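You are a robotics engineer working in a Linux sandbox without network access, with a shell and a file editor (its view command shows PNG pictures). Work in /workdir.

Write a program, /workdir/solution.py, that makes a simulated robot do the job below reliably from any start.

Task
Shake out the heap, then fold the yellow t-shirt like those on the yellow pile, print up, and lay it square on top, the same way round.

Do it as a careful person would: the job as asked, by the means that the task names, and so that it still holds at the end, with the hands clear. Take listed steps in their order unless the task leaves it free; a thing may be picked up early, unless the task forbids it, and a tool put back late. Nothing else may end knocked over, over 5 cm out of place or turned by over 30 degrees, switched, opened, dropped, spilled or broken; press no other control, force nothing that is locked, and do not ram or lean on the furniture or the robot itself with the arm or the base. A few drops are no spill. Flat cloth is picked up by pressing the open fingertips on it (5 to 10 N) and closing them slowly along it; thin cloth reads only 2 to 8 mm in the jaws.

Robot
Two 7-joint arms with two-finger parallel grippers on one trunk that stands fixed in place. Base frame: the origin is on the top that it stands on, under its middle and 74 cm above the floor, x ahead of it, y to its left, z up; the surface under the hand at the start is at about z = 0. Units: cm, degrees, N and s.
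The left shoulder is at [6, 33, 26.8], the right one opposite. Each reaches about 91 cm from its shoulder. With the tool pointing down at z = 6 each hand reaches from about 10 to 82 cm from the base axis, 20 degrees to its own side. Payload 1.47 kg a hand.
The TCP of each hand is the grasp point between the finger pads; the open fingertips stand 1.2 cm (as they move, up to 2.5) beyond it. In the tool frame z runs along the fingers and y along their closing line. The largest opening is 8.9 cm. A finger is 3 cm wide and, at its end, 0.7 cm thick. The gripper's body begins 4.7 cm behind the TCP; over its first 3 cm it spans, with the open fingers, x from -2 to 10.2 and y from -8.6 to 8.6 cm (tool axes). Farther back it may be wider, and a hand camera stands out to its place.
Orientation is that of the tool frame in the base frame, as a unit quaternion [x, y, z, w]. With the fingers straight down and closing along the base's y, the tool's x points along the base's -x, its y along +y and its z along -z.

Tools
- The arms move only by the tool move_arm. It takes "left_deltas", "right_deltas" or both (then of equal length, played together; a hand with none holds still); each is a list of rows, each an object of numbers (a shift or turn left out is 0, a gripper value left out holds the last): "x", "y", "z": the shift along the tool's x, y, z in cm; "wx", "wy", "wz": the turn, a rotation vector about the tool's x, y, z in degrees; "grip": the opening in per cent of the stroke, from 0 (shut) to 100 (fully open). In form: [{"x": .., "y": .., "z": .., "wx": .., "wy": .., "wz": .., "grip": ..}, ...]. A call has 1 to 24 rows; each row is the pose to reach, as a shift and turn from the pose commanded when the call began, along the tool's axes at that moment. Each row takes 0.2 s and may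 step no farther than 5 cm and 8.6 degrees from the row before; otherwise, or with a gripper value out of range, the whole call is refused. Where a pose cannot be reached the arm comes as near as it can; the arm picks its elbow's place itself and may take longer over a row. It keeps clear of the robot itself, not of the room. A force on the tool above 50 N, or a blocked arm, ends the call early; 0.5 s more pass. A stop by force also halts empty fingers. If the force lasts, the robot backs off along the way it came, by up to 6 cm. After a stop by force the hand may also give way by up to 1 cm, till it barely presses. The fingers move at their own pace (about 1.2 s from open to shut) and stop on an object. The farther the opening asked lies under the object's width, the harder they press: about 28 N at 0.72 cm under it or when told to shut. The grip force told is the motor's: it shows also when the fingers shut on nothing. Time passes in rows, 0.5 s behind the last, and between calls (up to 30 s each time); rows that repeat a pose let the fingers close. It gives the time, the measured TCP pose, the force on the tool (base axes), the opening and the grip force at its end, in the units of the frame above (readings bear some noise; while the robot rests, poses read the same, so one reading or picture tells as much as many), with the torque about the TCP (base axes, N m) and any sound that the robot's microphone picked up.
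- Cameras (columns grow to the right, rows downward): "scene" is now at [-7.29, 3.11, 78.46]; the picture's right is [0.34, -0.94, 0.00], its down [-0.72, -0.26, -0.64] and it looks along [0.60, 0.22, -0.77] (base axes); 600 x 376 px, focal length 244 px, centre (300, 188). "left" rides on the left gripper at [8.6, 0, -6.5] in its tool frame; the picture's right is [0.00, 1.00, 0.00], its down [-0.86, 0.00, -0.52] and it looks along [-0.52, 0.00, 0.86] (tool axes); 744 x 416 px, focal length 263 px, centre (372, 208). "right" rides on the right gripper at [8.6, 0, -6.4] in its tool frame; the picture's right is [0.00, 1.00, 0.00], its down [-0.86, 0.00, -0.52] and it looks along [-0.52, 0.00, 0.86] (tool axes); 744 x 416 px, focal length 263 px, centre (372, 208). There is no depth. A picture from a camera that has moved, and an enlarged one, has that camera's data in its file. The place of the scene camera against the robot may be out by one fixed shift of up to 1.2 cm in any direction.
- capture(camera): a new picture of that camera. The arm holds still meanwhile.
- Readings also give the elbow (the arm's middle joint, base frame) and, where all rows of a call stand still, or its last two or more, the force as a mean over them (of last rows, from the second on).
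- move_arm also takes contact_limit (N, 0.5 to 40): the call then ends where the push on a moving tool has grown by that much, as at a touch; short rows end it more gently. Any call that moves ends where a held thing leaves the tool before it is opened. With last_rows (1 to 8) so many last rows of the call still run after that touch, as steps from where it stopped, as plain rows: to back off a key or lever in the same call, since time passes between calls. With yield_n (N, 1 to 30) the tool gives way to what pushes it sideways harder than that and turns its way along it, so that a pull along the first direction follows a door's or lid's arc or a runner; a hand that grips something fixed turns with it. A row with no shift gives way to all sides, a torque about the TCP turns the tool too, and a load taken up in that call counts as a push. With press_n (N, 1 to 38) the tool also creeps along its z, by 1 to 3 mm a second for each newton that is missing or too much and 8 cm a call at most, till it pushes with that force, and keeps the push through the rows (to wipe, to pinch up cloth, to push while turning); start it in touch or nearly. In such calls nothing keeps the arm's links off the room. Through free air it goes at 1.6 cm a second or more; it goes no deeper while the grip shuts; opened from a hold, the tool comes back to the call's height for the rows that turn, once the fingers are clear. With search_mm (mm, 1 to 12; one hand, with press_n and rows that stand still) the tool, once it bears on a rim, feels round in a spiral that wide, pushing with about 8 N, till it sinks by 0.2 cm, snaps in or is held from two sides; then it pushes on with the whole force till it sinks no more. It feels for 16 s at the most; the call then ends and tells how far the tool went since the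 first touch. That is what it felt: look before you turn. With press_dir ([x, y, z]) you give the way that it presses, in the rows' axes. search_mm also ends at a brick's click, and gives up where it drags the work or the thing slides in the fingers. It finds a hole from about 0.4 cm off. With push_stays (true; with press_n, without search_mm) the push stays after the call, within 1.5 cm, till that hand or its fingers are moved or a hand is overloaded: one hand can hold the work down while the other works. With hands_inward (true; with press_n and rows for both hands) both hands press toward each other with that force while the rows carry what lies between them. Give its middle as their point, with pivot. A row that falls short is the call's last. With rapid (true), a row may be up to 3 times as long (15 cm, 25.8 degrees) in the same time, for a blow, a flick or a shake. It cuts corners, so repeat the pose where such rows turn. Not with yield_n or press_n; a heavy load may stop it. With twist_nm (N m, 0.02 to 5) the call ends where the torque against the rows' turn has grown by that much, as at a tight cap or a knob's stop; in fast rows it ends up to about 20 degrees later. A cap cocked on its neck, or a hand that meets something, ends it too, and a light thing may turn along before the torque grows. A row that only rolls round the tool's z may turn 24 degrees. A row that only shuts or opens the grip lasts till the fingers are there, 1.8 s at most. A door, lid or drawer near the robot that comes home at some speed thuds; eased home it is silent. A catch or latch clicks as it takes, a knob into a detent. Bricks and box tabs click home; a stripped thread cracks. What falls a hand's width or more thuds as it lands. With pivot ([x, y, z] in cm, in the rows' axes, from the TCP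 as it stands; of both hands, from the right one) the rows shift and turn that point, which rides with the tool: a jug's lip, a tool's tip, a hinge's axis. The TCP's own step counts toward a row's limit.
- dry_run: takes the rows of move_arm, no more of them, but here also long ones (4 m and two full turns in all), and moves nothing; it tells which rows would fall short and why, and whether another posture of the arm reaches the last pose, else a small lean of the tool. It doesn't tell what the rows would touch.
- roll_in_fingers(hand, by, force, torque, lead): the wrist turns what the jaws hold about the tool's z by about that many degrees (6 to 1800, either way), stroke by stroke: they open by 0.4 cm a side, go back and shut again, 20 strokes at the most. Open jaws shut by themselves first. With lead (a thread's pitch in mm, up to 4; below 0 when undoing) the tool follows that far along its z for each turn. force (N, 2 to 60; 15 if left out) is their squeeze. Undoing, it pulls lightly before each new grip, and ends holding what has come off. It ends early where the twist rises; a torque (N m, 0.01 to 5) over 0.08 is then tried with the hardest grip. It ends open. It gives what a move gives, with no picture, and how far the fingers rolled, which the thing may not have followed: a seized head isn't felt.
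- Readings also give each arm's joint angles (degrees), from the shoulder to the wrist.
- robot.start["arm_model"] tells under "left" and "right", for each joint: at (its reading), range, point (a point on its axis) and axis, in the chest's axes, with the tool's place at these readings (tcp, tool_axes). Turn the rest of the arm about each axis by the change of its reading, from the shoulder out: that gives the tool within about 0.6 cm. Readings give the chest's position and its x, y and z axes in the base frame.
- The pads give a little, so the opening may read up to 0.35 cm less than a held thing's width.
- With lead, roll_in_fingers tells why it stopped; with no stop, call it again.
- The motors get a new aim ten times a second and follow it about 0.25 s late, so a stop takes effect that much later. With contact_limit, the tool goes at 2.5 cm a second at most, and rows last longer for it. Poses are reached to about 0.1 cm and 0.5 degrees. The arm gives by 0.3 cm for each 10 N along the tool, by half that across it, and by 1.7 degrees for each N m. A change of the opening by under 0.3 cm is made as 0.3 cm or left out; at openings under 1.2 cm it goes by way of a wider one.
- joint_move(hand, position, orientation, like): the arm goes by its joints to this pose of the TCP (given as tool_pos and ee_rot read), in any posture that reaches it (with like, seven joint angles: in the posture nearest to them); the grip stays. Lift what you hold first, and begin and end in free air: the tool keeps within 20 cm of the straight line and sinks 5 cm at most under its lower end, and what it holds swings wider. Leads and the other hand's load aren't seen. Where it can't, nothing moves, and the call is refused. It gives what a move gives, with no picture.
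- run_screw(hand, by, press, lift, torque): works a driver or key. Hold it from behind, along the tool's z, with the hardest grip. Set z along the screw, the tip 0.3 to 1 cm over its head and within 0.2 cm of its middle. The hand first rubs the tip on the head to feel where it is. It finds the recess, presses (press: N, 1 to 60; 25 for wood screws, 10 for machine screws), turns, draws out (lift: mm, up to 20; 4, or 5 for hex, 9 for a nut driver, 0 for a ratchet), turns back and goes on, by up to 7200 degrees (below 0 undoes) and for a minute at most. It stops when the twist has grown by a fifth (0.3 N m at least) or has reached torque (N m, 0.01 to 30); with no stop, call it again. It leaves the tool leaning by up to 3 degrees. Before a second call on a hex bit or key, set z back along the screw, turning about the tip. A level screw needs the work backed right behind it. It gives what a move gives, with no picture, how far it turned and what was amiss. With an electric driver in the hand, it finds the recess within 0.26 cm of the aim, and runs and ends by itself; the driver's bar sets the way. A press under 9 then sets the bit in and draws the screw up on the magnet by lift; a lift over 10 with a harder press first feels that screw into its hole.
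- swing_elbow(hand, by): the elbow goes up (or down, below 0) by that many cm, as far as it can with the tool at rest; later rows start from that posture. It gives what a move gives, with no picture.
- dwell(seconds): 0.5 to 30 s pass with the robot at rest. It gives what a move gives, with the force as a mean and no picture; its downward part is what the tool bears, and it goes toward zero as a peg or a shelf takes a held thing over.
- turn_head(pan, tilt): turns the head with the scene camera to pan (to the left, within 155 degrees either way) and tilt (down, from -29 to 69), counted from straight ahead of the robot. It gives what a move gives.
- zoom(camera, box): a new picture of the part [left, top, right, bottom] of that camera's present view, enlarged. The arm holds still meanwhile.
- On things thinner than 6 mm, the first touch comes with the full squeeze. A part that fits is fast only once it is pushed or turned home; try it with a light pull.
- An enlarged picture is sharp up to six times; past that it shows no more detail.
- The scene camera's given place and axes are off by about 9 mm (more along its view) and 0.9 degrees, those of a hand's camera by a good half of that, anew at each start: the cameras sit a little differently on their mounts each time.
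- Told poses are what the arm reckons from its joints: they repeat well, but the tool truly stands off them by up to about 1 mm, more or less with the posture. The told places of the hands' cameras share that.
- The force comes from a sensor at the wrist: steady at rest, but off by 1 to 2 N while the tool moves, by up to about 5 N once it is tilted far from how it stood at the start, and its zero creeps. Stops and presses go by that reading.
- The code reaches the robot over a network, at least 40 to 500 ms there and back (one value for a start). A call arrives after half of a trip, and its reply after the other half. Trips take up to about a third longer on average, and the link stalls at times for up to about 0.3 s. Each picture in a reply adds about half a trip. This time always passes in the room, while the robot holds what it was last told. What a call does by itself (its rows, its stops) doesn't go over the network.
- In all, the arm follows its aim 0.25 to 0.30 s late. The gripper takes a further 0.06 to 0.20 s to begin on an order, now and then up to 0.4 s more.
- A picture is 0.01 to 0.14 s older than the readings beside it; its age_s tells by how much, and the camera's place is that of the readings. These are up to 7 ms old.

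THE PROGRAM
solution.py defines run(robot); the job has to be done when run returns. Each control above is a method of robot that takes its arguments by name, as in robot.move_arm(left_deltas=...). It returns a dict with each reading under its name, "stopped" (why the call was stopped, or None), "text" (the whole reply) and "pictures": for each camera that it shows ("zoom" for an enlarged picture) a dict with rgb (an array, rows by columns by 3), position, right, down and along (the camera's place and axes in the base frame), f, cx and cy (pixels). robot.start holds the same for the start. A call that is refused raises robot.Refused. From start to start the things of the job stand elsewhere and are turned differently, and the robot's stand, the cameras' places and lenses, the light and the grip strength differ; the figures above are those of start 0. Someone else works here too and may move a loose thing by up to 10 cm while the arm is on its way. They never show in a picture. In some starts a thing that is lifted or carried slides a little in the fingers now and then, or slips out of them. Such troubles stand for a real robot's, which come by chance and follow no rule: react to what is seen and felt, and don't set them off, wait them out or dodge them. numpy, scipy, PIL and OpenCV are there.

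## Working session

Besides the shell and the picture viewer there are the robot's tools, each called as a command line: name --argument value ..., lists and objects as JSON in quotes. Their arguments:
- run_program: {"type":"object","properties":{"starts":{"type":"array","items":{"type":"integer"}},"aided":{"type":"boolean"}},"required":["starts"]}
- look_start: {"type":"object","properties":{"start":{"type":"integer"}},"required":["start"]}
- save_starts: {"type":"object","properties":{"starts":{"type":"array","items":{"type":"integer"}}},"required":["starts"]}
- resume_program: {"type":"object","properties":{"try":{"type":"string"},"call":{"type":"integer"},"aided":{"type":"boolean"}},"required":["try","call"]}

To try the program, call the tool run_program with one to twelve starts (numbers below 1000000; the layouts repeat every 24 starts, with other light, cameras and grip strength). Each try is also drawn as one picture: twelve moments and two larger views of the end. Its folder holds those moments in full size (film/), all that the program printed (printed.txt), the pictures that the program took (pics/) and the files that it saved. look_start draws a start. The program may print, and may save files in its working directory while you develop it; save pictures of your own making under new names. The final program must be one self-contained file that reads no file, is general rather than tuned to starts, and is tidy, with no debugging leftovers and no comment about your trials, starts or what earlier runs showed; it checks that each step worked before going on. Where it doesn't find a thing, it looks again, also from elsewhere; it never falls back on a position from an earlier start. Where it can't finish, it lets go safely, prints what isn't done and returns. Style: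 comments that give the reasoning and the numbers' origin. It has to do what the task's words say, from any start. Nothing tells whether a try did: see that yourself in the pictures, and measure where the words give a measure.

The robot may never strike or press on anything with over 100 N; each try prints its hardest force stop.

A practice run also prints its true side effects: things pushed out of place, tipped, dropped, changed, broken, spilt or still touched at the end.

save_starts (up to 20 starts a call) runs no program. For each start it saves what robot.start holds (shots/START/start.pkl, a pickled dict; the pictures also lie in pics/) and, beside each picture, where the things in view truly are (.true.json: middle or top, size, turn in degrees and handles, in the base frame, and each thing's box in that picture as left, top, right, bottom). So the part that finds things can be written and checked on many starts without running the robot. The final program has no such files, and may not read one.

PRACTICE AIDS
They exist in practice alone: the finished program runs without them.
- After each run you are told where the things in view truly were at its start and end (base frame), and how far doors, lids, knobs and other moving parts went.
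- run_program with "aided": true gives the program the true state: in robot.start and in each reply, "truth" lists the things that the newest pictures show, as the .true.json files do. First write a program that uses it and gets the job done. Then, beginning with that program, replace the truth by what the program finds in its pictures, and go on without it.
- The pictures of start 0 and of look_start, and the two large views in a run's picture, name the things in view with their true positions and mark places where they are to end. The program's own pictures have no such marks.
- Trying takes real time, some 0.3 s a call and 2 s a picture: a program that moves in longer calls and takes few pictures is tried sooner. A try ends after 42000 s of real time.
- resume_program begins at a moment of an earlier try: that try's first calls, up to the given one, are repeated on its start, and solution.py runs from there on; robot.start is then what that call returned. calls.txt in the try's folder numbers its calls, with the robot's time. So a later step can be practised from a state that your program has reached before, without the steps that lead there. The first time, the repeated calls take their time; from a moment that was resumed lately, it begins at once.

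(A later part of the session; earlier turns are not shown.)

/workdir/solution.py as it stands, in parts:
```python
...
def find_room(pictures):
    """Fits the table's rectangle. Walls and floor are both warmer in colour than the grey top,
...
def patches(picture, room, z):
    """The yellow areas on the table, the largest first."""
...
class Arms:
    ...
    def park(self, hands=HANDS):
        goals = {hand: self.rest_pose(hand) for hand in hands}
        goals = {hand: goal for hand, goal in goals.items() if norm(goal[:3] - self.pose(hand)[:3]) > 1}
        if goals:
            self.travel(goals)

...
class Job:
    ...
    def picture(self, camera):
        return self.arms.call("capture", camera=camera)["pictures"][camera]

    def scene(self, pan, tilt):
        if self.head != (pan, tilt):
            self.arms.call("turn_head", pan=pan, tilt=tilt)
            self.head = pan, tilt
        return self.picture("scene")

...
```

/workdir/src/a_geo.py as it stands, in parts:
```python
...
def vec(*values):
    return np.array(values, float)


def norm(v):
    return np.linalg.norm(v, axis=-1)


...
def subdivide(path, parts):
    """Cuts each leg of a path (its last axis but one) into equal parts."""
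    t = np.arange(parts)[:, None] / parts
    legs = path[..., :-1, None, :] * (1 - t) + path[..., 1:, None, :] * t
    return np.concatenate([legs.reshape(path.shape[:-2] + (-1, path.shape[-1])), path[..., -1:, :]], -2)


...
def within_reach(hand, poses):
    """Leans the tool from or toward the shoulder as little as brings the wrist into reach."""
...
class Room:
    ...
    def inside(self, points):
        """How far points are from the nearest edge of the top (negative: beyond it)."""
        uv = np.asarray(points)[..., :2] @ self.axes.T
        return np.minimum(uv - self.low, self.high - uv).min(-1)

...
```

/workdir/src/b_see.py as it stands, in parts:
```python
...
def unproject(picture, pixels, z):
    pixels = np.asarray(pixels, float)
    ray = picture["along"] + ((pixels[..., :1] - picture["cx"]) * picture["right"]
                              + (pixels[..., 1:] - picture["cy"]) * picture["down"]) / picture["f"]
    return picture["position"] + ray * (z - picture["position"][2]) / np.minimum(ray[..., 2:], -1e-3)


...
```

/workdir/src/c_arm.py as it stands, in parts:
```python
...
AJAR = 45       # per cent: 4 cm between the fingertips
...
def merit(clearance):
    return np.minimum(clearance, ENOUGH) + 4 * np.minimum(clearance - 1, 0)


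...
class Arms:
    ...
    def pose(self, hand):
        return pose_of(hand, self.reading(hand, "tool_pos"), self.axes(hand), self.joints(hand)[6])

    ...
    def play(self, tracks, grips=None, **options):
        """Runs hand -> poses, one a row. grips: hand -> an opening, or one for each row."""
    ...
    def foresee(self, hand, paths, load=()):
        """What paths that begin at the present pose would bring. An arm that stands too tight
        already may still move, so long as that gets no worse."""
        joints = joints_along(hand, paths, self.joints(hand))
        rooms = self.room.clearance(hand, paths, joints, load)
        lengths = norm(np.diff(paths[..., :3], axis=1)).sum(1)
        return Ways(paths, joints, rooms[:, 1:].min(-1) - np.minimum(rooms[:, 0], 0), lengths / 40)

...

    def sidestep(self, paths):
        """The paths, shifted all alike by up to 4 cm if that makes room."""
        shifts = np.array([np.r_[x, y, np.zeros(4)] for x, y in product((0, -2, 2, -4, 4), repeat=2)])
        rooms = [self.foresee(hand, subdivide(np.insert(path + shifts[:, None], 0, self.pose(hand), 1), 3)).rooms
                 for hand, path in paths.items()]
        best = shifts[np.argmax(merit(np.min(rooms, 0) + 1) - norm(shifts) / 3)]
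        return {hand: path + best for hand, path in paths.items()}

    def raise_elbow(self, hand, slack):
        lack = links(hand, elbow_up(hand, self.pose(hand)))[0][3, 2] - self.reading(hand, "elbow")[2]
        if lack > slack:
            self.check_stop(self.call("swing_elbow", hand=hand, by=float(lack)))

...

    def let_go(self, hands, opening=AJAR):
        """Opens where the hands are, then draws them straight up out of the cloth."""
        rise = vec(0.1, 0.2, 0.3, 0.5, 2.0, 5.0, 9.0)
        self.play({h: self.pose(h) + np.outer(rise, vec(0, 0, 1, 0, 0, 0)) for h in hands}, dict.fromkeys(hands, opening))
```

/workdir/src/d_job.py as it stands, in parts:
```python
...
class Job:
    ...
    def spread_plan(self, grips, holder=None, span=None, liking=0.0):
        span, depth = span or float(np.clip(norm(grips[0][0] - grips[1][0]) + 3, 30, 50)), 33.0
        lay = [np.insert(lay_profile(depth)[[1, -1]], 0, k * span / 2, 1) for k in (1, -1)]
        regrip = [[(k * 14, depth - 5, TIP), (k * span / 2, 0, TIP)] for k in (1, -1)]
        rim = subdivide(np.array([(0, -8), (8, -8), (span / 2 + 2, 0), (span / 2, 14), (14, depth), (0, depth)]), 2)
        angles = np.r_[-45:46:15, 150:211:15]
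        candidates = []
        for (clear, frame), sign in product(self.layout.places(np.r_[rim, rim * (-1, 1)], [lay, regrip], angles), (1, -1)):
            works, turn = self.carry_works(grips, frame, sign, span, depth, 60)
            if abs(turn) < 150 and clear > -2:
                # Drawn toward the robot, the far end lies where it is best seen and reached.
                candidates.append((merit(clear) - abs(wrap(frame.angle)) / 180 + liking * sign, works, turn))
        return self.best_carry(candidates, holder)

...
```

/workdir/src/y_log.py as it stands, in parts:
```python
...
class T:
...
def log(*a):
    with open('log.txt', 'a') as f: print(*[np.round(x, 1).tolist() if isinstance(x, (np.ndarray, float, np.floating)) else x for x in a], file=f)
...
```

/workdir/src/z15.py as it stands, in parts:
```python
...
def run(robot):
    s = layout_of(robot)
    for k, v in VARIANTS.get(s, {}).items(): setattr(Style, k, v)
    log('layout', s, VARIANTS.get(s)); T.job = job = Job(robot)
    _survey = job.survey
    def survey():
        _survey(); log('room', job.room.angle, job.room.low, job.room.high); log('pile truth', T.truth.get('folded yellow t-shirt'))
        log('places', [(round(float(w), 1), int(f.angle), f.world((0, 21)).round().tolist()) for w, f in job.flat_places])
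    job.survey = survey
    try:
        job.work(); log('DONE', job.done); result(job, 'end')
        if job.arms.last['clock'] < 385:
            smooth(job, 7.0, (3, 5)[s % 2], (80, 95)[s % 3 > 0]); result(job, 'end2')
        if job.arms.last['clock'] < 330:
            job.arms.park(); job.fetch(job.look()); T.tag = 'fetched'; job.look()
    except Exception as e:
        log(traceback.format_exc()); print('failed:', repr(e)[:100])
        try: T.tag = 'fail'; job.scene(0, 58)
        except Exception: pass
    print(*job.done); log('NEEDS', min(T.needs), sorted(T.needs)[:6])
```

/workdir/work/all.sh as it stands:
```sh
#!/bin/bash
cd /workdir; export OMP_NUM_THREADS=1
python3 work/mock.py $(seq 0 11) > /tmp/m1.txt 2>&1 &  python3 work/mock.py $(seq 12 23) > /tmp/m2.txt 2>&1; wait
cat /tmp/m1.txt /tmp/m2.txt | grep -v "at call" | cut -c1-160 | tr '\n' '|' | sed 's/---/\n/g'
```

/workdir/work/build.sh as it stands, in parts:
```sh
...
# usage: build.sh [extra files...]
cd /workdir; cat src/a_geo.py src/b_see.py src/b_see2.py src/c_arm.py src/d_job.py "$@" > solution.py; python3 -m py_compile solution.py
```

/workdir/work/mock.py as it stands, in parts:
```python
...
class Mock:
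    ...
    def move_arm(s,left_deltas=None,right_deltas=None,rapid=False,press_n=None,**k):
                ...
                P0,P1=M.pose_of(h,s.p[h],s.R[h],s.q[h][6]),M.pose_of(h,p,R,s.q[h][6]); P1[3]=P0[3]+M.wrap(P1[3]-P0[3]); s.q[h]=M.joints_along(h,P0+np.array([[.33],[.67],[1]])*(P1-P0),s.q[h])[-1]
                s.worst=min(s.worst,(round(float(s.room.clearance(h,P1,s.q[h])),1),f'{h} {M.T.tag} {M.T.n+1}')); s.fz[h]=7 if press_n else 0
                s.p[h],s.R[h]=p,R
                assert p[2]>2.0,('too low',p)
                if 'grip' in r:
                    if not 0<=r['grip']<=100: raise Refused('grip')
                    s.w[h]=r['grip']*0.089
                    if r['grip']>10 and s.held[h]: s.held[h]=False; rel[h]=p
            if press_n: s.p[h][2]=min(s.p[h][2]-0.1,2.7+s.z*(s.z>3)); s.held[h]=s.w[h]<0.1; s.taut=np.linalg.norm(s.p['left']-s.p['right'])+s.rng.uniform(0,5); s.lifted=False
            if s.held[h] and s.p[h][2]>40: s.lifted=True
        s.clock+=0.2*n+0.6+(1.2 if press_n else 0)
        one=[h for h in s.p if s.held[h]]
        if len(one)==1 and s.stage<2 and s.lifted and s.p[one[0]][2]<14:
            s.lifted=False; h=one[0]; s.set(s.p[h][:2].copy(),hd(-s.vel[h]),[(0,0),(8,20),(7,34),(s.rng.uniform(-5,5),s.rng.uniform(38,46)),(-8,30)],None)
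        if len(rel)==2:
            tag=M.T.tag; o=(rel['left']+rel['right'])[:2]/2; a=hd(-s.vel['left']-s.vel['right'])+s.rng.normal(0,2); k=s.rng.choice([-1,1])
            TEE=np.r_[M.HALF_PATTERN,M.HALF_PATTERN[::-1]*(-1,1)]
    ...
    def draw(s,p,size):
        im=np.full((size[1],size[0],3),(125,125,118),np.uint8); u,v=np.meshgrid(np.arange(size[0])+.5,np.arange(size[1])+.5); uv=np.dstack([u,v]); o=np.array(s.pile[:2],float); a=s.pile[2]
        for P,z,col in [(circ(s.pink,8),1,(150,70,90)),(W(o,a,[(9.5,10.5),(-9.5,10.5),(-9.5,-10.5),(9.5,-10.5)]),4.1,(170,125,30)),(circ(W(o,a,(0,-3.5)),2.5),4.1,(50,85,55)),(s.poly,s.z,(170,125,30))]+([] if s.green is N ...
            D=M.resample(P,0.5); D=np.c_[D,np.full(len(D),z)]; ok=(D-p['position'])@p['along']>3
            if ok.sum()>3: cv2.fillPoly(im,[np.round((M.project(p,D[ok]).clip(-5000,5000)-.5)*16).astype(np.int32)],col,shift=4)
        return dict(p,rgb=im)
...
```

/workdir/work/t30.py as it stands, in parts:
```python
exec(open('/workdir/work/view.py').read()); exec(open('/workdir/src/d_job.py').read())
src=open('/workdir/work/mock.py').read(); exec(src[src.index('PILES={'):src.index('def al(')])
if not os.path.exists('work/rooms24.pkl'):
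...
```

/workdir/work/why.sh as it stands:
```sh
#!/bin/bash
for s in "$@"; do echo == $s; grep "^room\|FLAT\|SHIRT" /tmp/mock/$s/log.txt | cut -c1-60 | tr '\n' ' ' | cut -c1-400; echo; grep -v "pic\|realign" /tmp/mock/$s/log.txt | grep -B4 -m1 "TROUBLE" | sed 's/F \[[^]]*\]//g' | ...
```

```bash
cd /workdir && cut -c1-220 /tmp/mock/5/log.txt | head -40; echo; cut -c1-220 /tmp/mock/13/log.txt | head -30; work/why.sh 1 3
```

```text
layout 5 None
>> survey
[1 t=2.6 r=0] move {'rapid': True} L 10 [29.0, 33.0, 32.0, 0.0, 0.0, 0.0] w 8.9 F [-0.0, -0.0, 0] el 0 c 7.9 j [1, -50, -1, 141, 0, 89, 1] R 10 [29.0, -33.0, 32.0, 0.0, 0.0, 0.0] w 8.9 F [0.0, 0.0, 0] el 4 c 7.9 j [-11, 
[2] pic 1 left TRUE [[45.2, 14.6, 0.1], [44.6, 13.3, 0.1], [44.0, 12.1, 0.1], [42.4, 13.6, 0.1]] [45.8, 15.9, 0.1] 0 1
[3] pic 2 right TRUE [[45.2, 14.6, 0.1], [44.6, 13.3, 0.1], [44.0, 12.1, 0.1], [42.4, 13.6, 0.1]] [45.8, 15.9, 0.1] 0 1
[4 t=4.2 r=0] turn {'pan': -115, 'tilt': 58} 
[5] pic 3 scene TRUE [[45.2, 14.6, 0.1], [44.6, 13.3, 0.1], [44.0, 12.1, 0.1], [42.4, 13.6, 0.1]] [45.8, 15.9, 0.1] 0 1
[6 t=5.7 r=0] turn {'pan': -55, 'tilt': 58} 
[7] pic 4 scene TRUE [[45.2, 14.6, 0.1], [44.6, 13.3, 0.1], [44.0, 12.1, 0.1], [42.4, 13.6, 0.1]] [45.8, 15.9, 0.1] 0 1
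[8 t=7.1 r=0] turn {'pan': 0, 'tilt': 58} 
[9] pic 5 scene TRUE [[45.2, 14.6, 0.1], [44.6, 13.3, 0.1], [44.0, 12.1, 0.1], [42.4, 13.6, 0.1]] [45.8, 15.9, 0.1] 0 1
>> measure_packet
>> look_down
[10 t=8.5 r=1] move {'rapid': True} L 3 [49.0, 13.2, 34.8, -20.0, 0.0, -0.0] w 8.9 F [-0.0, -0.0, 0] el 0 c 7.9 j [10, -1, 14, 98, 0, 83, 5] 
[11] pic 6 left TRUE [[45.2, 14.6, 0.1], [44.6, 13.3, 0.1], [44.0, 12.1, 0.1], [42.4, 13.6, 0.1]] [45.8, 15.9, 0.1] 0 1
<< TROUBLE measure_packet no whole folded shirt with a print is in view
>> measure_packet
>> look_down
[12 t=9.4 r=1] move  L 1 [49.2, 13.5, 34.9, -19.9, 0.0, -0.0] w 8.9 F [-0.0, -0.0, 0] el 0 c 7.8 j [10, -1, 14, 98, 0, 83, 4] 
[13] pic 7 left TRUE [[45.2, 14.6, 0.1], [44.6, 13.3, 0.1], [44.0, 12.1, 0.1], [42.4, 13.6, 0.1]] [45.8, 15.9, 0.1] 0 1
<< TROUBLE measure_packet no whole folded shirt with a print is in view
>> measure_packet
>> look_down
[14 t=10.4 r=1] move {'rapid': True} L 1 [45.1, 16.0, 34.8, -20.0, 0.0, -0.0] w 8.9 F [-0.0, -0.0, 0] el 1 c 7.9 j [9, -10, 13, 108, 2, 82, 1] 
[15] pic 8 left TRUE [[45.2, 14.6, 0.1], [44.6, 13.3, 0.1], [44.0, 12.1, 0.1], [42.4, 13.6, 0.1]] [45.8, 15.9, 0.1] 0 1
>> look_down
[16 t=11.3 r=1] move {'rapid': True} L 1 [52.1, 13.6, 34.9, -20.0, 0.0, -0.0] w 8.9 F [-0.0, -0.0, 0] el 0 c 7.8 j [9, 4, 14, 92, -1, 84, 4] 
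[17] pic 9 left TRUE [[45.2, 14.6, 0.1], [44.6, 13.3, 0.1], [44.0, 12.1, 0.1], [42.4, 13.6, 0.1]] [45.8, 15.9, 0.1] 0 1
<< TROUBLE measure_packet no whole folded shirt with a print is in view
<< TROUBLE survey the yellow pile was not found
Traceback (most recent call last):
  File "/workdir/solution.py", line 1707, in run
    job.work(); log('DONE', job.done); result(job, 'end')
    ~~~~~~~~^^
  File "/workdir/solution.py", line 1556, in work
    self.survey()
    ~~~~~~~~~~~^^
  File "/workdir/solution.py", line 1703, in survey
    _survey(); log('room', job.room.angle, job.room.low, job.room.high); log('pile truth', T.truth.get('folded yellow t-shirt'))
    ~~~~~~~^^

layout 13 None
>> survey
[1 t=2.6 r=0] move {'rapid': True} L 10 [29.0, 33.0, 32.0, -0.0, 0.0, 0.0] w 8.9 F [-0.0, -0.0, 0] el 2 c 7.9 j [6, -50, -3, 141, -3, 89, 3] R 10 [29.0, -33.0, 32.0, -0.0, 0.0, 0.0] w 8.9 F [0.0, 0.0, 0] el 6 c 7.9 j [-1
[2] pic 1 left TRUE [[37.3, 27.8, 0.1], [37.2, 26.4, 0.1], [37.1, 25.0, 0.1], [35.1, 25.8, 0.1]] [37.4, 29.2, 0.1] 0 1
[3] pic 2 right TRUE [[37.3, 27.8, 0.1], [37.2, 26.4, 0.1], [37.1, 25.0, 0.1], [35.1, 25.8, 0.1]] [37.4, 29.2, 0.1] 0 1
[4 t=4.2 r=0] turn {'pan': -115, 'tilt': 58} 
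[5] pic 3 scene TRUE [[37.3, 27.8, 0.1], [37.2, 26.4, 0.1], [37.1, 25.0, 0.1], [35.1, 25.8, 0.1]] [37.4, 29.2, 0.1] 0 1
[6 t=5.7 r=0] turn {'pan': -55, 'tilt': 58} 
[7] pic 4 scene TRUE [[37.3, 27.8, 0.1], [37.2, 26.4, 0.1], [37.1, 25.0, 0.1], [35.1, 25.8, 0.1]] [37.4, 29.2, 0.1] 0 1
[8 t=7.1 r=0] turn {'pan': 0, 'tilt': 58} 
[9] pic 5 scene TRUE [[37.3, 27.8, 0.1], [37.2, 26.4, 0.1], [37.1, 25.0, 0.1], [35.1, 25.8, 0.1]] [37.4, 29.2, 0.1] 0 1
>> measure_packet
>> look_down
[10 t=8.2 r=1] move {'rapid': True} L 2 [42.0, 29.6, 34.8, 0.0, 0.0, 0.0] w 8.9 F [-0.0, -0.0, 0] el 0 c 5.0 j [7, -23, -1, 120, -1, 83, 6] 
[11] pic 6 left TRUE [[37.3, 27.8, 0.1], [37.2, 26.4, 0.1], [37.1, 25.0, 0.1], [35.1, 25.8, 0.1]] [37.4, 29.2, 0.1] 0 1
<< TROUBLE measure_packet no whole folded shirt with a print is in view
>> measure_packet
>> look_down
[12 t=9.2 r=1] move  L 1 [41.5, 28.2, 34.9, 0.0, 0.0, 0.0] w 8.9 F [-0.0, -0.0, 0] el 0 c 5.5 j [8, -23, 0, 120, 0, 83, 8] 
[13] pic 7 left TRUE [[37.3, 27.8, 0.1], [37.2, 26.4, 0.1], [37.1, 25.0, 0.1], [35.1, 25.8, 0.1]] [37.4, 29.2, 0.1] 0 1
<< TROUBLE measure_packet no whole folded shirt with a print is in view
>> measure_packet
>> look_down
[14 t=10.2 r=1] move  L 1 [41.3, 27.9, 34.8, 0.0, 0.0, 0.0] w 8.9 F [-0.0, -0.0, 0] el 0 c 5.7 j [8, -24, 0, 120, 0, 83, 8] 
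[15] pic 8 left TRUE [[37.3, 27.8, 0.1], [37.2, 26.4, 0.1], [37.1, 25.0, 0.1], [35.1, 25.8, 0.1]] [37.4, 29.2, 0.1] 0 1
<< TROUBLE measure_packet no whole folded shirt with a print is in view
<< TROUBLE survey the yellow pile was not found
Traceback (most recent call last):
  File "/workdir/solution.py", line 1707, in run
    job.work(); log('DONE', job.done); result(job, 'end')
== 1
room -43.5 [-27.0, -69.0] [53.0, 51.0] 

[90 t=123.9 r=25] move  L 1 [45.5, 4.0, 56.8, 0.5, 15.4, -12.7] w 0.4  el 0 c 3.4 j [9, 0, 27, 65, 1, 95, 36] R 1 [12.7, -4.8, 56.8, 45.5, 7.0, 7.1] w 0.4  el 9 c 4.5 j [33, -30, 24, 83, 11, 114, 15] 
   need -0.3
[91 t=125.3 r=25] move {'rapid': True} L 4 [49.4, -20.8, 46.8, 0.5, 21.8, -27.4] w 0.4  el 3 c -0.8 j [28, 23, 33, 65, -17, 60, 59] R 4 [17.0, -29.5, 46.8, 45.4, 7.1, 7.1] w 0.4  el 16 c 7.9 j [39, -65, -6, 120, -4, 115, -12] 
   need -0.7
<< TROUBLE spread there is no room for the arms there
  line 1707, in run   line 1563, in work   line 1549, in step   line 1660, in shake_out 
== 3
room -44.0 [-26.0, -69.0] [54.0, 51.0] 

[51 t=72.5 r=19] move  L 1 [21.5, 23.4, 48.6, 57.5, 0.0, 0.0] w 0.4  el 13 c 7.9 j [-8, -48, 14, 108, 12, 119, 65] R 1 [54.8, -10.0, 48.6, -70.8, 20.0, -12.3] w 0.4  el 0 c 0.8 j [33, 10, 2, 68, -22, 92, 103] 
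[52 t=74.7 r=19] move {'rapid': True} L 8 [21.7, 23.2, 48.6, 57.5, 0.0, 0.0] w 0.4  el 13 c 7.9 j [-8, -48, 14, 108, 12, 118, 65] R 8 [54.7, -9.8, 48.6, -70.8, 20.1, -12.3] w 0.4  el 0 c 1.0 j [33, 9, 3, 68, -22, 93, 103] 
[53 t=76.1 r=19] move {'rapid': True} L 4 [35.5, 39.0, 38.6, 57.6, 0.0, 0.0] w 0.4  el 0 c 7.9 j [-11, -33, 0, 121, 0, 92, 46] R 4 [68.4, 6.0, 38.6, -70.6, 36.5, -0.7] w 0.4  el 0 c 2.0 j [36, 34, 3, 58, -27, 62, 116] 
   need -1.5
<< TROUBLE spread there is no room for the arms there
  line 1707, in run   line 1561, in work   line 1664, in recover 
```

```bash
cd /workdir && cat > /tmp/dbg.py <<'EOF'
import sys,os; sys.path.insert(0,'/workdir/work'); import importlib.util, mock, numpy as np, cv2
for s in (5,13):
    os.chdir(f'/tmp/mock/{s}')
    spec=importlib.util.spec_from_file_location('sol','/workdir/solution.py'); M=importlib.util.module_from_spec(spec); spec.loader.exec_module(M); mock.M=M
    m=mock.Mock(s); j=M.Job(m); print(j.room.angle,j.room.low,j.room.high)
    j.arms.park()
    pics=[j.picture(h) for h in M.HANDS]+[j.scene(p,58) for p in (-115,-55,0)]
    r=M.find_room(j.first_pictures+pics); print(r.angle,r.low,r.high)
    for p in pics: print([ (q.centre.round(),q.area) for q in M.patches(p,r,4.1)])
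EOF
python3 /tmp/dbg.py; grep -h "^room" runs/014_start5/log.txt runs/01*_start13/log.txt
```

```text
0.0 [ -7. -78.] [73. 42.]
1.0 [ -7. -52.] [73. 68.]
[(array([40., 18.]), 72.625)]
[]
[]
[(array([44., 16.]), 283.25)]
[(array([43., 15.]), 278.5)]
0.0 [-22. -74.] [58. 46.]
0.0 [-22. -48.] [58. 72.]
[(array([36., 30.]), 205.6875)]
[]
[]
[(array([36., 28.]), 280.125)]
[(array([35., 28.]), 280.375)]
room 0.0 [-7.0, -78.0] [73.0, 42.0]
room 0.0 [-22.0, -74.0] [58.0, 46.0]
room 0.0 [-22.0, -74.0] [58.0, 46.0]
room 0.0 [-22.0, -74.0] [58.0, 46.0]
```

```bash
cd /workdir && python3 - <<'EOF'
s=open('work/mock.py').read()
s=s.replace("im=np.full((size[1],size[0],3),(125,125,118),np.uint8); u,v=np.meshgrid(np.arange(size[0])+.5,np.arange(size[1])+.5); uv=np.dstack([u,v]);",
"im=np.full((size[1],size[0],3),(125,125,118),np.uint8); u,v=np.meshgrid(np.arange(size[0])+.5,np.arange(size[1])+.5); uv=np.dstack([u,v]); im[s.room.inside(M.unproject(p,uv,0))<0]=(140,125,105);")
open('work/mock.py','w').write(s)
EOF
grep -v "pic\|realign" /tmp/mock/3/log.txt | sed 's/F \[[^]]*\]//g' | sed -n '/best_carry/,$p' | cut -c1-250 | head -50
```

```text
>> best_carry
   need 1.3
<< best_carry [[36.8, 11.5, 2.6, 6.5, 0.0, 0.0], [10.5, 11.0, 3.4, 57.5, -1.0, 4.9]] [[32.4, -30.5, 12.0, -151.8, 0.0, -0.0], [42.5, -21.0, 3.4, -70.7, 6.6, -18.9]] cpu 0.5
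>> take
[44 t=61.9 r=19] move {'rapid': True} L 4 [36.8, 11.5, 12.0, 6.5, 0.0, 0.0] w 4.0  el 2 c 7.8 j [4, -10, 32, 145, 7, 43, 36] 
[46 t=63.5 r=19] move  L 4 [36.8, 11.5, 3.3, 6.4, 0.0, 0.0] w 4.0  el 1 c 7.7 j [2, 7, 31, 148, -8, 26, 47] 
[47 t=65.9 r=19] move {'press_n': 7} L 3 [36.8, 11.5, 2.7, 6.4, 0.0, 0.0] w 4.0  el 2 c 5.6 j [2, 7, 31, 148, -8, 26, 47] 
[48 t=68.9 r=19] move {'press_n': 7} L 6 [36.8, 11.5, 2.6, 6.4, 0.0, 0.0] w 0.4  el 2 c 7.3 j [3, 8, 31, 148, -10, 25, 48] 
>> spread
[49 t=70.9 r=19] move {'rapid': True} L 7 [23.2, 21.6, 48.6, 57.5, 0.0, 0.0] w 0.4  el 13 c 7.8 j [-8, -45, 16, 107, 13, 117, 67] R 7 [53.1, -8.2, 48.6, -70.6, 20.0, -12.2] w 0.4  el 0 c 3.3 j [35, 9, 4, 69, -23, 94, 106] 
[50 t=71.7 r=19] move  L 1 [22.4, 22.5, 48.6, 57.5, 0.0, 0.0] w 0.4  el 13 c 7.9 j [-8, -47, 15, 108, 12, 118, 66] R 1 [54.0, -9.1, 48.6, -70.8, 20.0, -12.3] w 0.4  el 0 c 2.1 j [34, 9, 3, 68, -22, 93, 104] 
[51 t=72.5 r=19] move  L 1 [21.5, 23.4, 48.6, 57.5, 0.0, 0.0] w 0.4  el 13 c 7.9 j [-8, -48, 14, 108, 12, 119, 65] R 1 [54.8, -10.0, 48.6, -70.8, 20.0, -12.3] w 0.4  el 0 c 0.8 j [33, 10, 2, 68, -22, 92, 103] 
[52 t=74.7 r=19] move {'rapid': True} L 8 [21.7, 23.2, 48.6, 57.5, 0.0, 0.0] w 0.4  el 13 c 7.9 j [-8, -48, 14, 108, 12, 118, 65] R 8 [54.7, -9.8, 48.6, -70.8, 20.1, -12.3] w 0.4  el 0 c 1.0 j [33, 9, 3, 68, -22, 93, 103] 
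[53 t=76.1 r=19] move {'rapid': True} L 4 [35.5, 39.0, 38.6, 57.6, 0.0, 0.0] w 0.4  el 0 c 7.9 j [-11, -33, 0, 121, 0, 92, 46] R 4 [68.4, 6.0, 38.6, -70.6, 36.5, -0.7] w 0.4  el 0 c 2.0 j [36, 34, 3, 58, -27, 62, 116] 
   need -1.5
<< TROUBLE spread there is no room for the arms there
<< TROUBLE shake_out there is no room for the arms there
>> recover
[54 t=78.1 r=19] move  R 7 [68.4, 6.0, 47.6, -70.6, 36.5, -0.7] w 4.0  el 7 c -0.2 j [40, 48, -3, 20, -20, 83, 106] 
[55 t=80.7 r=19] move {'rapid': True} R 10 [28.6, -29.0, 32.0, 10.0, -0.0, 0.0] w 4.0  el 54 c -8.0 j [10, 84, 0, -96, -2, 191, -2] 
>> set_down
[56 t=83.1 r=20] move {'rapid': True} L 9 [34.0, 6.0, 36.0, -44.0, 0.0, -0.0] w 0.4  el 3 c 7.8 j [23, -18, 17, 113, 5, 84, -5] 
[57 t=84.5 r=20] move {'rapid': True} L 4 [34.0, 6.0, 9.0, -43.9, 0.0, -0.0] w 0.4  el 0 c 7.9 j [23, -2, 21, 144, 1, 37, -1] 
[58 t=86.5 r=20] move  L 7 [34.0, 6.0, 18.0, -43.9, 0.0, -0.0] w 4.0  el 2 c 7.8 j [23, -13, 20, 138, 5, 54, -4] 
[59 t=87.9 r=20] move {'rapid': True} L 4 [29.0, 33.0, 32.0, 0.0, 0.0, 0.0] w 4.0  el 1 c 7.9 j [3, -50, -2, 141, -2, 89, 2] 
>> look
>> shake_out
>> look_down
[62 t=89.4 r=20] move {'rapid': True} L 4 [37.4, 3.3, 27.8, -40.0, 0.0, -0.0] w 4.0  el 1 c 7.9 j [20, -10, 21, 118, 4, 71, 0] 
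>> trail
>> take
[64 t=91.4 r=20] move {'rapid': True} L 6 [43.5, 2.8, 12.0, 63.9, 0.0, 0.0] w 4.0  el 1 c 7.9 j [19, 11, 21, 123, -5, 46, 107] 
[66 t=92.9 r=20] move  L 4 [43.5, 3.1, 3.3, 63.9, 0.0, 0.0] w 4.0  el 3 c 7.9 j [21, 22, 18, 126, -12, 34, 111] 
[67 t=95.3 r=20] move {'press_n': 7} L 3 [43.5, 3.1, 2.7, 63.9, 0.0, 0.0] w 4.0  el 3 c 5.6 j [21, 22, 18, 126, -12, 34, 111] 
[68 t=98.3 r=20] move {'press_n': 7} L 6 [43.5, 3.1, 2.6, 63.9, 0.0, 0.0] w 0.4  el 3 c 7.7 j [21, 22, 17, 126, -12, 33, 111] 
[69 t=100.1 r=20] move {'rapid': True} L 6 [40.2, -4.5, 66.0, 55.1, 27.0, -29.5] w 0.4  el 0 c 3.4 j [19, -5, 25, 65, 4, 79, 101] 
[70 t=102.3 r=20] move {'rapid': True} L 8 [40.2, -4.4, 66.0, 55.3, 26.9, -29.5] w 0.4  el 0 c 3.4 j [17, -5, 27, 65, 4, 80, 101] 
[71 t=103.5 r=20] move {'rapid': True} L 3 [43.0, -20.2, 57.0, 47.6, 25.7, -37.0] w 0.4  el 2 c 4.4 j [26, 11, 34, 70, -10, 56, 108] 
[72 t=107.3 r=20] move  L 16 [34.0, 31.0, 12.0, 98.8, 0.0, 0.0] w 0.4  el 2 c 5.0 j [-4, -29, 9, 163, 6, 46, 98] 
>> look
[75 t=109.5 r=20] move  L 7 [34.0, 31.0, 21.0, 98.8, 0.0, 0.0] w 4.0  el 2 c 8.0 j [-4, -38, 7, 153, 5, 65, 98] 
[76 t=111.1 r=21] move {'rapid': True} L 5 [29.0, 33.0, 32.0, -0.1, 0.0, 0.0] w 4.0  el 8 c 7.8 j [21, -52, -13, 141, -10, 90, 13] 
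>> trail
>> take
[77 t=112.6 r=21] swin {'by': 25.139514893734273} R 0 [28.6, -29.0, 32.0, 10.0, -0.0, 0.0] w 4.0  el 54 c -8.0 j [10, 84, 0, -96, -2, 191, -2] 
>> thread_plan
<< thread_plan -19.1 [[28.6, -29.0, 32.0, 10.0, 0.0, 0.0], [31.4, -19.5, 10.9, 24.6, -10.2, 7.5], [28.7, -11.6, 11.7, 34.7, 11.6, 6.9], [29.3, -4.5, 12.9, 118.6, 11.7, 9.4], [36.8, -7.6, 12.0, 161.5, 9.5, -3.2]] cpu 0.3
   need -19.1
<< TROUBLE take there is no room for the arms there
<< TROUBLE trail there is no room for the arms there
```

```bash
cd /workdir && grep -v "pic\|realign" /tmp/mock/1/log.txt | sed 's/F \[[^]]*\]//g' | grep -B14 -A14 "TROUBLE spread" | cut -c1-250 | head -70
```

```text
[79 t=110.8 r=25] move {'rapid': True} L 8 [25.8, 18.8, 12.0, 43.4, 0.0, 0.0] w 4.0  el 9 c 3.2 j [11, -43, 28, 168, 24, 53, 61] R 8 [10.4, -5.9, 12.0, 88.5, 0.2, 10.0] w 4.0  el 8 c 2.1 j [59, -42, 27, 171, 30, 41, -29] 
[82 t=112.5 r=25] move  L 4 [25.8, 18.5, 3.3, 43.4, 0.0, 0.0] w 2.7  el 5 c 1.6 j [9, -20, 36, 173, 27, 26, 62] R 4 [10.4, -5.9, 3.3, 88.5, 0.3, 10.1] w 2.7  el 3 c 0.6 j [62, -15, 29, 174, 38, 11, -35] 
[83 t=114.9 r=25] move {'press_n': 7} L 3 [25.8, 18.5, 2.7, 43.4, 0.0, 0.0] w 2.7  el 5 c 1.6 j [9, -20, 36, 173, 27, 26, 62] R 3 [10.4, -5.9, 2.7, 88.5, 0.3, 10.1] w 2.7  el 3 c 0.6 j [62, -15, 29, 174, 38, 11, -35] 
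[84 t=117.9 r=25] move {'press_n': 7} L 6 [25.8, 18.5, 2.6, 43.4, 0.0, 0.0] w 0.4  el 5 c 1.6 j [8, -18, 37, 173, 27, 24, 62] R 6 [10.4, -5.9, 2.6, 88.5, 0.3, 10.1] w 0.4  el 2 c 0.5 j [63, -12, 29, 174, 40, 8, -36] 
>> spread
[85 t=119.9 r=25] move {'rapid': True} L 7 [41.9, 3.1, 56.8, 0.5, 15.4, -12.8] w 0.4  el 1 c 4.6 j [9, -5, 27, 71, 3, 94, 38] R 7 [16.3, -3.8, 56.8, 45.5, 7.0, 7.0] w 0.4  el 7 c 7.4 j [32, -26, 23, 82, 9, 112, 13] 
[86 t=120.7 r=25] move  L 1 [42.6, 3.3, 56.8, 0.5, 15.4, -12.7] w 0.4  el 0 c 4.4 j [9, -4, 27, 70, 3, 94, 38] R 1 [15.6, -4.0, 56.8, 45.4, 7.1, 7.2] w 0.4  el 7 c 7.0 j [32, -27, 24, 82, 10, 112, 13] 
[87 t=121.5 r=25] move  L 1 [43.3, 3.4, 56.8, 0.3, 15.4, -12.9] w 0.4  el 0 c 4.2 j [9, -3, 27, 69, 3, 94, 37] R 1 [14.8, -4.2, 56.8, 45.5, 7.0, 7.1] w 0.4  el 8 c 6.4 j [32, -27, 24, 82, 10, 113, 13] 
[88 t=122.3 r=25] move  L 1 [44.1, 3.6, 56.8, 0.5, 15.4, -12.8] w 0.4  el 0 c 3.9 j [9, -2, 27, 68, 2, 94, 37] R 1 [14.1, -4.4, 56.8, 45.5, 7.1, 7.1] w 0.4  el 8 c 5.7 j [32, -28, 24, 83, 10, 113, 14] 
[89 t=123.1 r=25] move  L 1 [44.8, 3.8, 56.8, 0.3, 15.4, -12.9] w 0.4  el 0 c 3.7 j [9, -1, 27, 66, 2, 94, 37] R 1 [13.4, -4.6, 56.8, 45.4, 7.0, 7.1] w 0.4  el 9 c 5.1 j [32, -29, 24, 83, 11, 113, 14] 
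[90 t=123.9 r=25] move  L 1 [45.5, 4.0, 56.8, 0.5, 15.4, -12.7] w 0.4  el 0 c 3.4 j [9, 0, 27, 65, 1, 95, 36] R 1 [12.7, -4.8, 56.8, 45.5, 7.0, 7.1] w 0.4  el 9 c 4.5 j [33, -30, 24, 83, 11, 114, 15] 
   need -0.3
[91 t=125.3 r=25] move {'rapid': True} L 4 [49.4, -20.8, 46.8, 0.5, 21.8, -27.4] w 0.4  el 3 c -0.8 j [28, 23, 33, 65, -17, 60, 59] R 4 [17.0, -29.5, 46.8, 45.4, 7.1, 7.1] w 0.4  el 16 c 7.9 j [39, -65, -6, 120, -4, 115, -12] 
   need -0.7
<< TROUBLE spread there is no room for the arms there
<< TROUBLE by_hem there is no room for the arms there
>> recover
[92 t=127.3 r=25] move  R 7 [17.0, -29.5, 55.8, 45.4, 7.1, 7.1] w 4.0  el 14 c 7.9 j [40, -52, -6, 96, -3, 125, -12] 
[93 t=128.7 r=25] move {'rapid': True} R 4 [28.6, -29.0, 32.0, 10.1, -0.0, 0.0] w 4.0  el 6 c 4.8 j [26, -51, -10, 141, -7, 89, 10] 
>> set_down
[94 t=131.9 r=25] move {'rapid': True} L 13 [34.0, 6.0, 36.0, -44.0, 0.1, -0.0] w 0.4  el 2 c 7.8 j [26, -18, 15, 113, 5, 84, -4] 
[95 t=133.3 r=25] move {'rapid': True} L 4 [34.0, 6.0, 9.0, -43.9, -0.0, 0.0] w 0.4  el 0 c 7.9 j [25, -2, 19, 144, 1, 37, -1] 
[96 t=135.3 r=26] move  L 7 [34.0, 6.0, 18.0, -43.9, -0.0, 0.0] w 4.0  el 1 c 7.8 j [26, -13, 18, 138, 5, 54, -4] 
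[97 t=136.7 r=26] move {'rapid': True} L 4 [29.0, 33.0, 32.0, 0.0, -0.0, 0.0] w 4.0  el 2 c 7.9 j [6, -50, -3, 141, -3, 89, 4] 
>> look
>> shake_out
>> look_down
[100 t=138.3 r=26] move {'rapid': True} L 4 [37.3, 3.3, 27.8, -40.0, 0.0, 0.0] w 4.0  el 1 c 7.8 j [23, -10, 19, 118, 3, 71, 1] 
>> trail
```

```bash
cd /workdir && python3 - <<'EOF'
s=open('src/c_arm.py').read()
old=s[s.index("    def sidestep(self, paths):"):s.index("    def raise_elbow")]
new='''    def sidestep(self, paths):
        """The paths, shifted all alike by up to 6 cm if that makes room."""
        shifts = np.array([np.r_[x, y, np.zeros(4)] for x, y in product((0, -2, 2, -4, 4, -6, 6), repeat=2)])
        tries = {hand: within_reach(hand, path + shifts[:, None]) for hand, path in paths.items()}
        rooms = [self.foresee(hand, subdivide(np.insert(ways, 0, self.pose(hand), 1), 3)).rooms for hand, ways in tries.items()]
        best = np.argmax(merit(np.min(rooms, 0) + 1) - norm(shifts) / 3)
        return {hand: ways[best] for hand, ways in tries.items()}

'''
s=s.replace(old,new)
old=s[s.index("    def let_go(self"):]
new='''    def let_go(self, hands, opening=AJAR):
        """Opens where the hands are, then draws those that are low straight up out of the cloth."""
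        rise = np.outer(vec(0.1, 0.2, 0.3, 0.5, 2.0, 5.0, 9.0), vec(0, 0, 1, 0, 0, 0))
        self.play({h: self.pose(h) + rise * (self.pose(h)[2] < 20) for h in hands}, dict.fromkeys(hands, opening))
'''
s=s.replace(old,new); open('src/c_arm.py','w').write(s)
s=open('src/d_job.py').read()
s=s.replace("np.clip(norm(grips[0][0] - grips[1][0]) + 3, 30, 50)","np.clip(norm(grips[0][0] - grips[1][0]) + 5, 30, 50)")
open('src/d_job.py','w').write(s)
s=open('work/mock.py').read()
s=s.replace("s.taut=np.linalg.norm(s.p['left']-s.p['right'])+s.rng.uniform(0,5)","s.taut=np.linalg.norm(s.p['left']-s.p['right']); s.taut+=s.rng.uniform(0,5 if s.taut>33 else 1)")
open('work/mock.py','w').write(s)
s=open('src/z15.py').read()
s=s.replace("log('NEEDS', min(T.needs), sorted(T.needs)[:6])","log('NEEDS', sorted(T.needs)[:6])")
open('src/z15.py','w').write(s)
EOF
work/build.sh src/y_log.py src/z15.py && time work/all.sh
```

```text
 0|end top 1|end2 top 1||   clock 257 cpu 28 swings 4 dev 6.9 worst (1.3, 'right by_hem-spre 104')|
 1|trying again: there is no room for the arms there|failed: RuntimeError('too long')|heap sleeves|   clock 321 cpu 34 swings 26 dev 12.3 worst (-0.5, 'left by_sleeves-spre 74')|
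 2|end top 1|end2 top 1||   clock 250 cpu 28 swings 3 dev 8.6 worst (0.7, 'left by_sleeves-spre 82')|
 3|trying again: there is no room for the arms there|failed: RuntimeError('too long')|heap sleeves|   clock 325 cpu 36 swings 23 dev 12.2 worst (-0.5, 'right by_sleeves-spre 73')|
 4|trying again: there is no room for the arms there|failed: RuntimeError('too long')||   clock 251 cpu 30 swings 23 dev 13.5 worst (1.0, 'left by_hem-take 103')|
 5|end top 1|end2 top 1||   clock 276 cpu 31 swings 3 dev 7.5 worst (2.1, 'left by_sleeves-spre 82')|
 6|end top 1|end2 top 1|failed: Trouble('there is no room for the arms there')||   clock 247 cpu 28 swings 19 dev 13.2 worst (0.1, 'right stack 131')|
 7|end top 1|end2 top 1||   clock 260 cpu 28 swings 8 dev 8.1 worst (1.2, 'right by_sleeves-spre 69')|
 8|end top 1|end2 top 1||   clock 312 cpu 32 swings 26 dev 8.9 worst (-0.4, 'right by_sleeves-spre 85')|
 9|end top 1|end2 top 1||   clock 305 cpu 31 swings 19 dev 10.2 worst (-0.3, 'right set_down 214')|
 10|end top 1|end2 top 1||   clock 288 cpu 35 swings 17 dev 11.3 worst (-1.0, 'right stack 148')|
 11|end top 1|end2 top 1||   clock 257 cpu 31 swings 5 dev 6.6 worst (2.0, 'left fold_side-fold 98')|
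 12|end top 1|end2 top 1||   clock 311 cpu 32 swings 29 dev 11.4 worst (-0.6, 'right set_down 221')|
 13|trying again: there is no room for the arms there|trying again: there is no room for the arms there|trying again: there is no room for the arms there|trying again: there is no room for the arms there|trying again: there is no room for the arms there|failed: RuntimeError('too many troubles')||   clock 76 cpu 21 swings 0 dev 0 worst (1.2, 'left shake_out-spre 51')|
 14|end top 1|end2 top 1|failed: Trouble('there is no room for the arms there')||   clock 256 cpu 28 swings 20 dev 11.1 worst (0.0, 'right by_sleeves-spre 70')|
 15|end top 1|end2 top 1|failed: Trouble('there is no room for the arms there')||   clock 285 cpu 31 swings 24 dev 12.4 worst (0.1, 'left by_hem-spre 86')|
 16|end top 1|end2 top 1||   clock 311 cpu 31 swings 16 dev 8.6 worst (-0.1, 'right by_hem-spre 110')|
 17|end top 1|end2 top 1||   clock 274 cpu 31 swings 11 dev 11.6 worst (-0.2, 'left by_hem-spre 86')|
 18|end top 1|end2 top 1||   clock 302 cpu 33 swings 18 dev 7.9 worst (1.5, 'left by_sleeves-spre 71')|
 19|end top 1|end2 top 1||   clock 289 cpu 31 swings 11 dev 10.3 worst (1.6, 'left by_sleeves-spre 83')|
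 20|end top 1|end2 top 1||   clock 268 cpu 30 swings 12 dev 10.9 worst (0.5, 'right by_sleeves-spre 68')|
 21|trying again: there is no room for the arms there|trying again: there is no room for the arms there|trying again: there is no room for the arms there|trying again: there is no room for the arms there|trying again: there is no room for the arms there|failed: RuntimeError('too many troubles')|heap sleeves hem side side across across across across|   clock 452 cpu 45 swings 35 dev 12.5 worst (0.5, 'right by_hem-take 213')|
 22|end top 1|end2 top 1||   clock 302 cpu 33 swings 6 dev 8.2 worst (1.7, 'left by_hem-spre 114')|
 23|trying again: there is no room for the arms there|failed: RuntimeError('too long')|heap|   clock 318 cpu 35 swings 10 dev 13.5 worst (0.3, 'right shake_out-spre 212')|
real	6m21.661s
user	12m8.364s
sys	0m6.807s
```

```bash
cd /workdir && work/why.sh 1 3 4 13 21 23 6 14 15
```

```text
== 1
room -45.0 [-28.0, -68.0] [52.0, 52.0] 

[145 t=217.6 r=28] move  R 10 [53.4, 11.8, 30.0, 119.2, 7.3, 6.9] w 0.4  el 3 c 4.5 j [27, 30, 24, 70, -13, 72, -69] 
>> thread_plan
<< thread_plan -0.8 [[53.4, 11.8, 30.0, 119.2, 7.3, 6.9], [6.6, 20.0, 29.7, 129.3, 9.5, 9.1], [-28.8, 8.1, 35.3, 66.6, 17.3, 5.1], [-41.6, -31.8, 30.3, 46.1, 11.4, -1.4], [-23.7, -51.8, 30.0, 31.0, 0.0, 0.0]] cpu 0.3
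   need -0.8
<< TROUBLE stack there is no room for the arms there
  line 1707, in run   line 1563, in work   line 1548, in step   line 1657, in open_further 
== 3
room -45.0 [-27.0, -68.0] [53.0, 52.0] 

[141 t=216.8 r=30] move  R 10 [53.0, 14.5, 30.0, 119.5, 2.1, 15.8] w 0.4  el 4 c 4.2 j [19, 34, 35, 69, -10, 69, -70] 
>> thread_plan
<< thread_plan -0.7 [[53.0, 14.5, 30.0, 119.5, 2.1, 15.8], [3.2, 20.3, 29.3, 121.8, 15.1, 12.5], [-30.1, -1.2, 31.2, 92.2, 8.9, -0.9], [-30.1, -33.6, 28.4, 78.0, 25.1, 12.5], [-13.4, -50.6, 30.0, 63.9, 22.4, 0.2]] cpu 0.3
   need -0.7
<< TROUBLE stack there is no room for the arms there
  line 1707, in run   line 1563, in work   line 1548, in step   line 1657, in open_further 
== 4
room -44.0 [-26.0, -70.0] [54.0, 50.0] 

[161 t=243.8 r=29] move  R 10 [51.4, 9.2, 30.0, 105.5, 3.7, 3.4] w 0.4  el 3 c 5.1 j [22, 28, 30, 73, -14, 78, -55] 
>> thread_plan
<< thread_plan -1.6 [[51.4, 9.2, 30.0, 105.5, 3.7, 3.4], [6.1, -13.0, 42.0, 90.6, 10.0, -4.4], [-8.5, -19.2, 42.0, 75.7, 16.2, -12.2], [-14.0, -34.1, 42.0, 60.8, 22.5, -20.0], [-7.9, -49.4, 30.0, 45.9, 28.7, -27.8]] cpu 0.3
   need -1.6
<< TROUBLE stack there is no room for the arms there
  line 1707, in run   line 1563, in work   line 1549, in step   line 1660, in shake_out 
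== 13
room 0.0 [-22.0, -74.0] [58.0, 46.0] 

[53 t=73.6 r=19] move {'rapid': True} L 3 [29.0, 33.0, 32.0, -0.0, 0.0, 0.0] w 4.0  el 12 c 6.3 j [-30, -54, 18, 141, 14, 92, -19] 
>> thread_plan
<< thread_plan -13.0 [[50.7, -16.0, 12.4, 62.7, 4.7, 8.9], [24.8, -31.4, 29.0, 54.2, 12.3, 11.0], [24.5, -30.8, 31.5, 25.4, 4.5, 6.5], [24.0, -32.0, 31.5, 13.8, 10.4, 3.2], [29.0, -33.0, 32.0, 0.0, 0.0, 0.0]] cpu 0.3
   need -13.0
<< TROUBLE spread there is no room for the arms there
  line 1707, in run   line 1561, in work   line 1664, in recover 
== 21
room -44.0 [-27.0, -69.0] [53.0, 51.0] 

[140 t=207.1 r=29] move  R 10 [32.7, -13.9, 30.9, -11.5, 0.0, -0.0] w 0.4  el 4 c 7.8 j [19, -30, 13, 131, 6, 79, 40] 
>> thread_plan
<< thread_plan -2.9 [[32.7, -13.9, 30.9, -11.5, 0.0, 0.0], [18.5, -23.4, 28.1, -6.5, -3.7, -8.3], [3.2, -31.7, 31.3, 9.9, 32.6, -26.0], [-9.5, -40.2, 31.7, 33.0, 17.1, -9.8], [-16.4, -54.8, 30.9, 44.2, 13.9, -14.3]] cpu 0.3
   need -2.9
<< TROUBLE stack there is no room for the arms there
  line 1707, in run   line 1561, in work   line 1664, in recover 
== 23
room -44.0 [-26.0, -69.0] [54.0, 51.0] 

[153 t=225.5 r=31] move  R 9 [55.0, 12.9, 28.2, 119.1, 7.4, 6.9] w 0.4  el 4 c 3.4 j [24, 36, 31, 65, -19, 73, -67] 
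>> thread_plan
<< thread_plan -0.9 [[55.0, 12.9, 28.2, 119.1, 7.4, 6.9], [6.6, -15.4, 39.1, 105.8, 8.8, -2.5], [-4.5, -20.4, 39.4, 95.8, 19.7, -3.0], [-10.5, -32.0, 38.0, 72.5, 23.4, -7.2], [-16.3, -48.9, 28.2, 60.0, 17.3, -10.0]] cpu 0.3
   need -0.9
<< TROUBLE stack there is no room for the arms there
  line 1707, in run   line 1563, in work   line 1548, in step   line 1657, in open_further 
== 6
room -44.5 [-26.0, -69.0] [54.0, 51.0] 

>> set_down
>> thread_plan
<< thread_plan -0.6 [[-30.3, -41.2, 36.0, 90.0, 0.0, 0.0], [-27.3, -19.8, 44.6, 91.9, 8.8, -1.1], [-16.6, 0.3, 40.2, 77.4, 3.0, 11.2], [10.9, 4.9, 45.4, 44.8, -3.2, -0.7], [34.0, -6.0, 36.0, 44.0, 0.0, 0.0]] cpu 0.3
   need -0.6
<< TROUBLE set_down there is no room for the arms there
  line 1711, in run   line 1614, in g   line 1288, in fetch   line 1614, in g   line 1293, in set_down   line 928, in travel   line 1629, in need   line 657, in need 
== 14
room -44.5 [-26.0, -59.0] [54.0, 61.0] 

>> set_down
>> thread_plan
<< thread_plan -0.6 [[-24.3, -34.5, 36.0, 90.0, 0.0, 0.0], [-26.6, -13.0, 49.2, 74.4, -0.0, -0.6], [-7.0, 1.9, 48.8, 70.5, -5.0, -0.6], [16.6, 0.3, 45.0, 51.3, -11.1, -12.8], [34.0, -6.0, 36.0, 44.0, 0.0, 0.0]] cpu 0.3
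   need -0.6
<< TROUBLE set_down there is no room for the arms there
  line 1711, in run   line 1614, in g   line 1288, in fetch   line 1614, in g   line 1293, in set_down   line 928, in travel   line 1629, in need   line 657, in need 
== 15
room -44.5 [-27.0, -68.0] [53.0, 52.0] 

>> set_down
>> thread_plan
<< thread_plan -0.6 [[-27.7, -41.2, 36.0, 90.0, 0.0, 0.0], [-24.7, -15.7, 33.2, 62.7, -0.4, -6.9], [-11.4, 0.7, 34.2, 66.7, 1.8, 4.4], [15.2, 7.4, 37.0, 52.9, 0.8, 2.7], [34.0, -6.0, 36.0, 44.0, 0.0, 0.0]] cpu 0.3
   need -0.6
<< TROUBLE set_down there is no room for the arms there
  line 1711, in run   line 1614, in g   line 1288, in fetch   line 1614, in g   line 1293, in set_down   line 928, in travel   line 1629, in need   line 657, in need 
```

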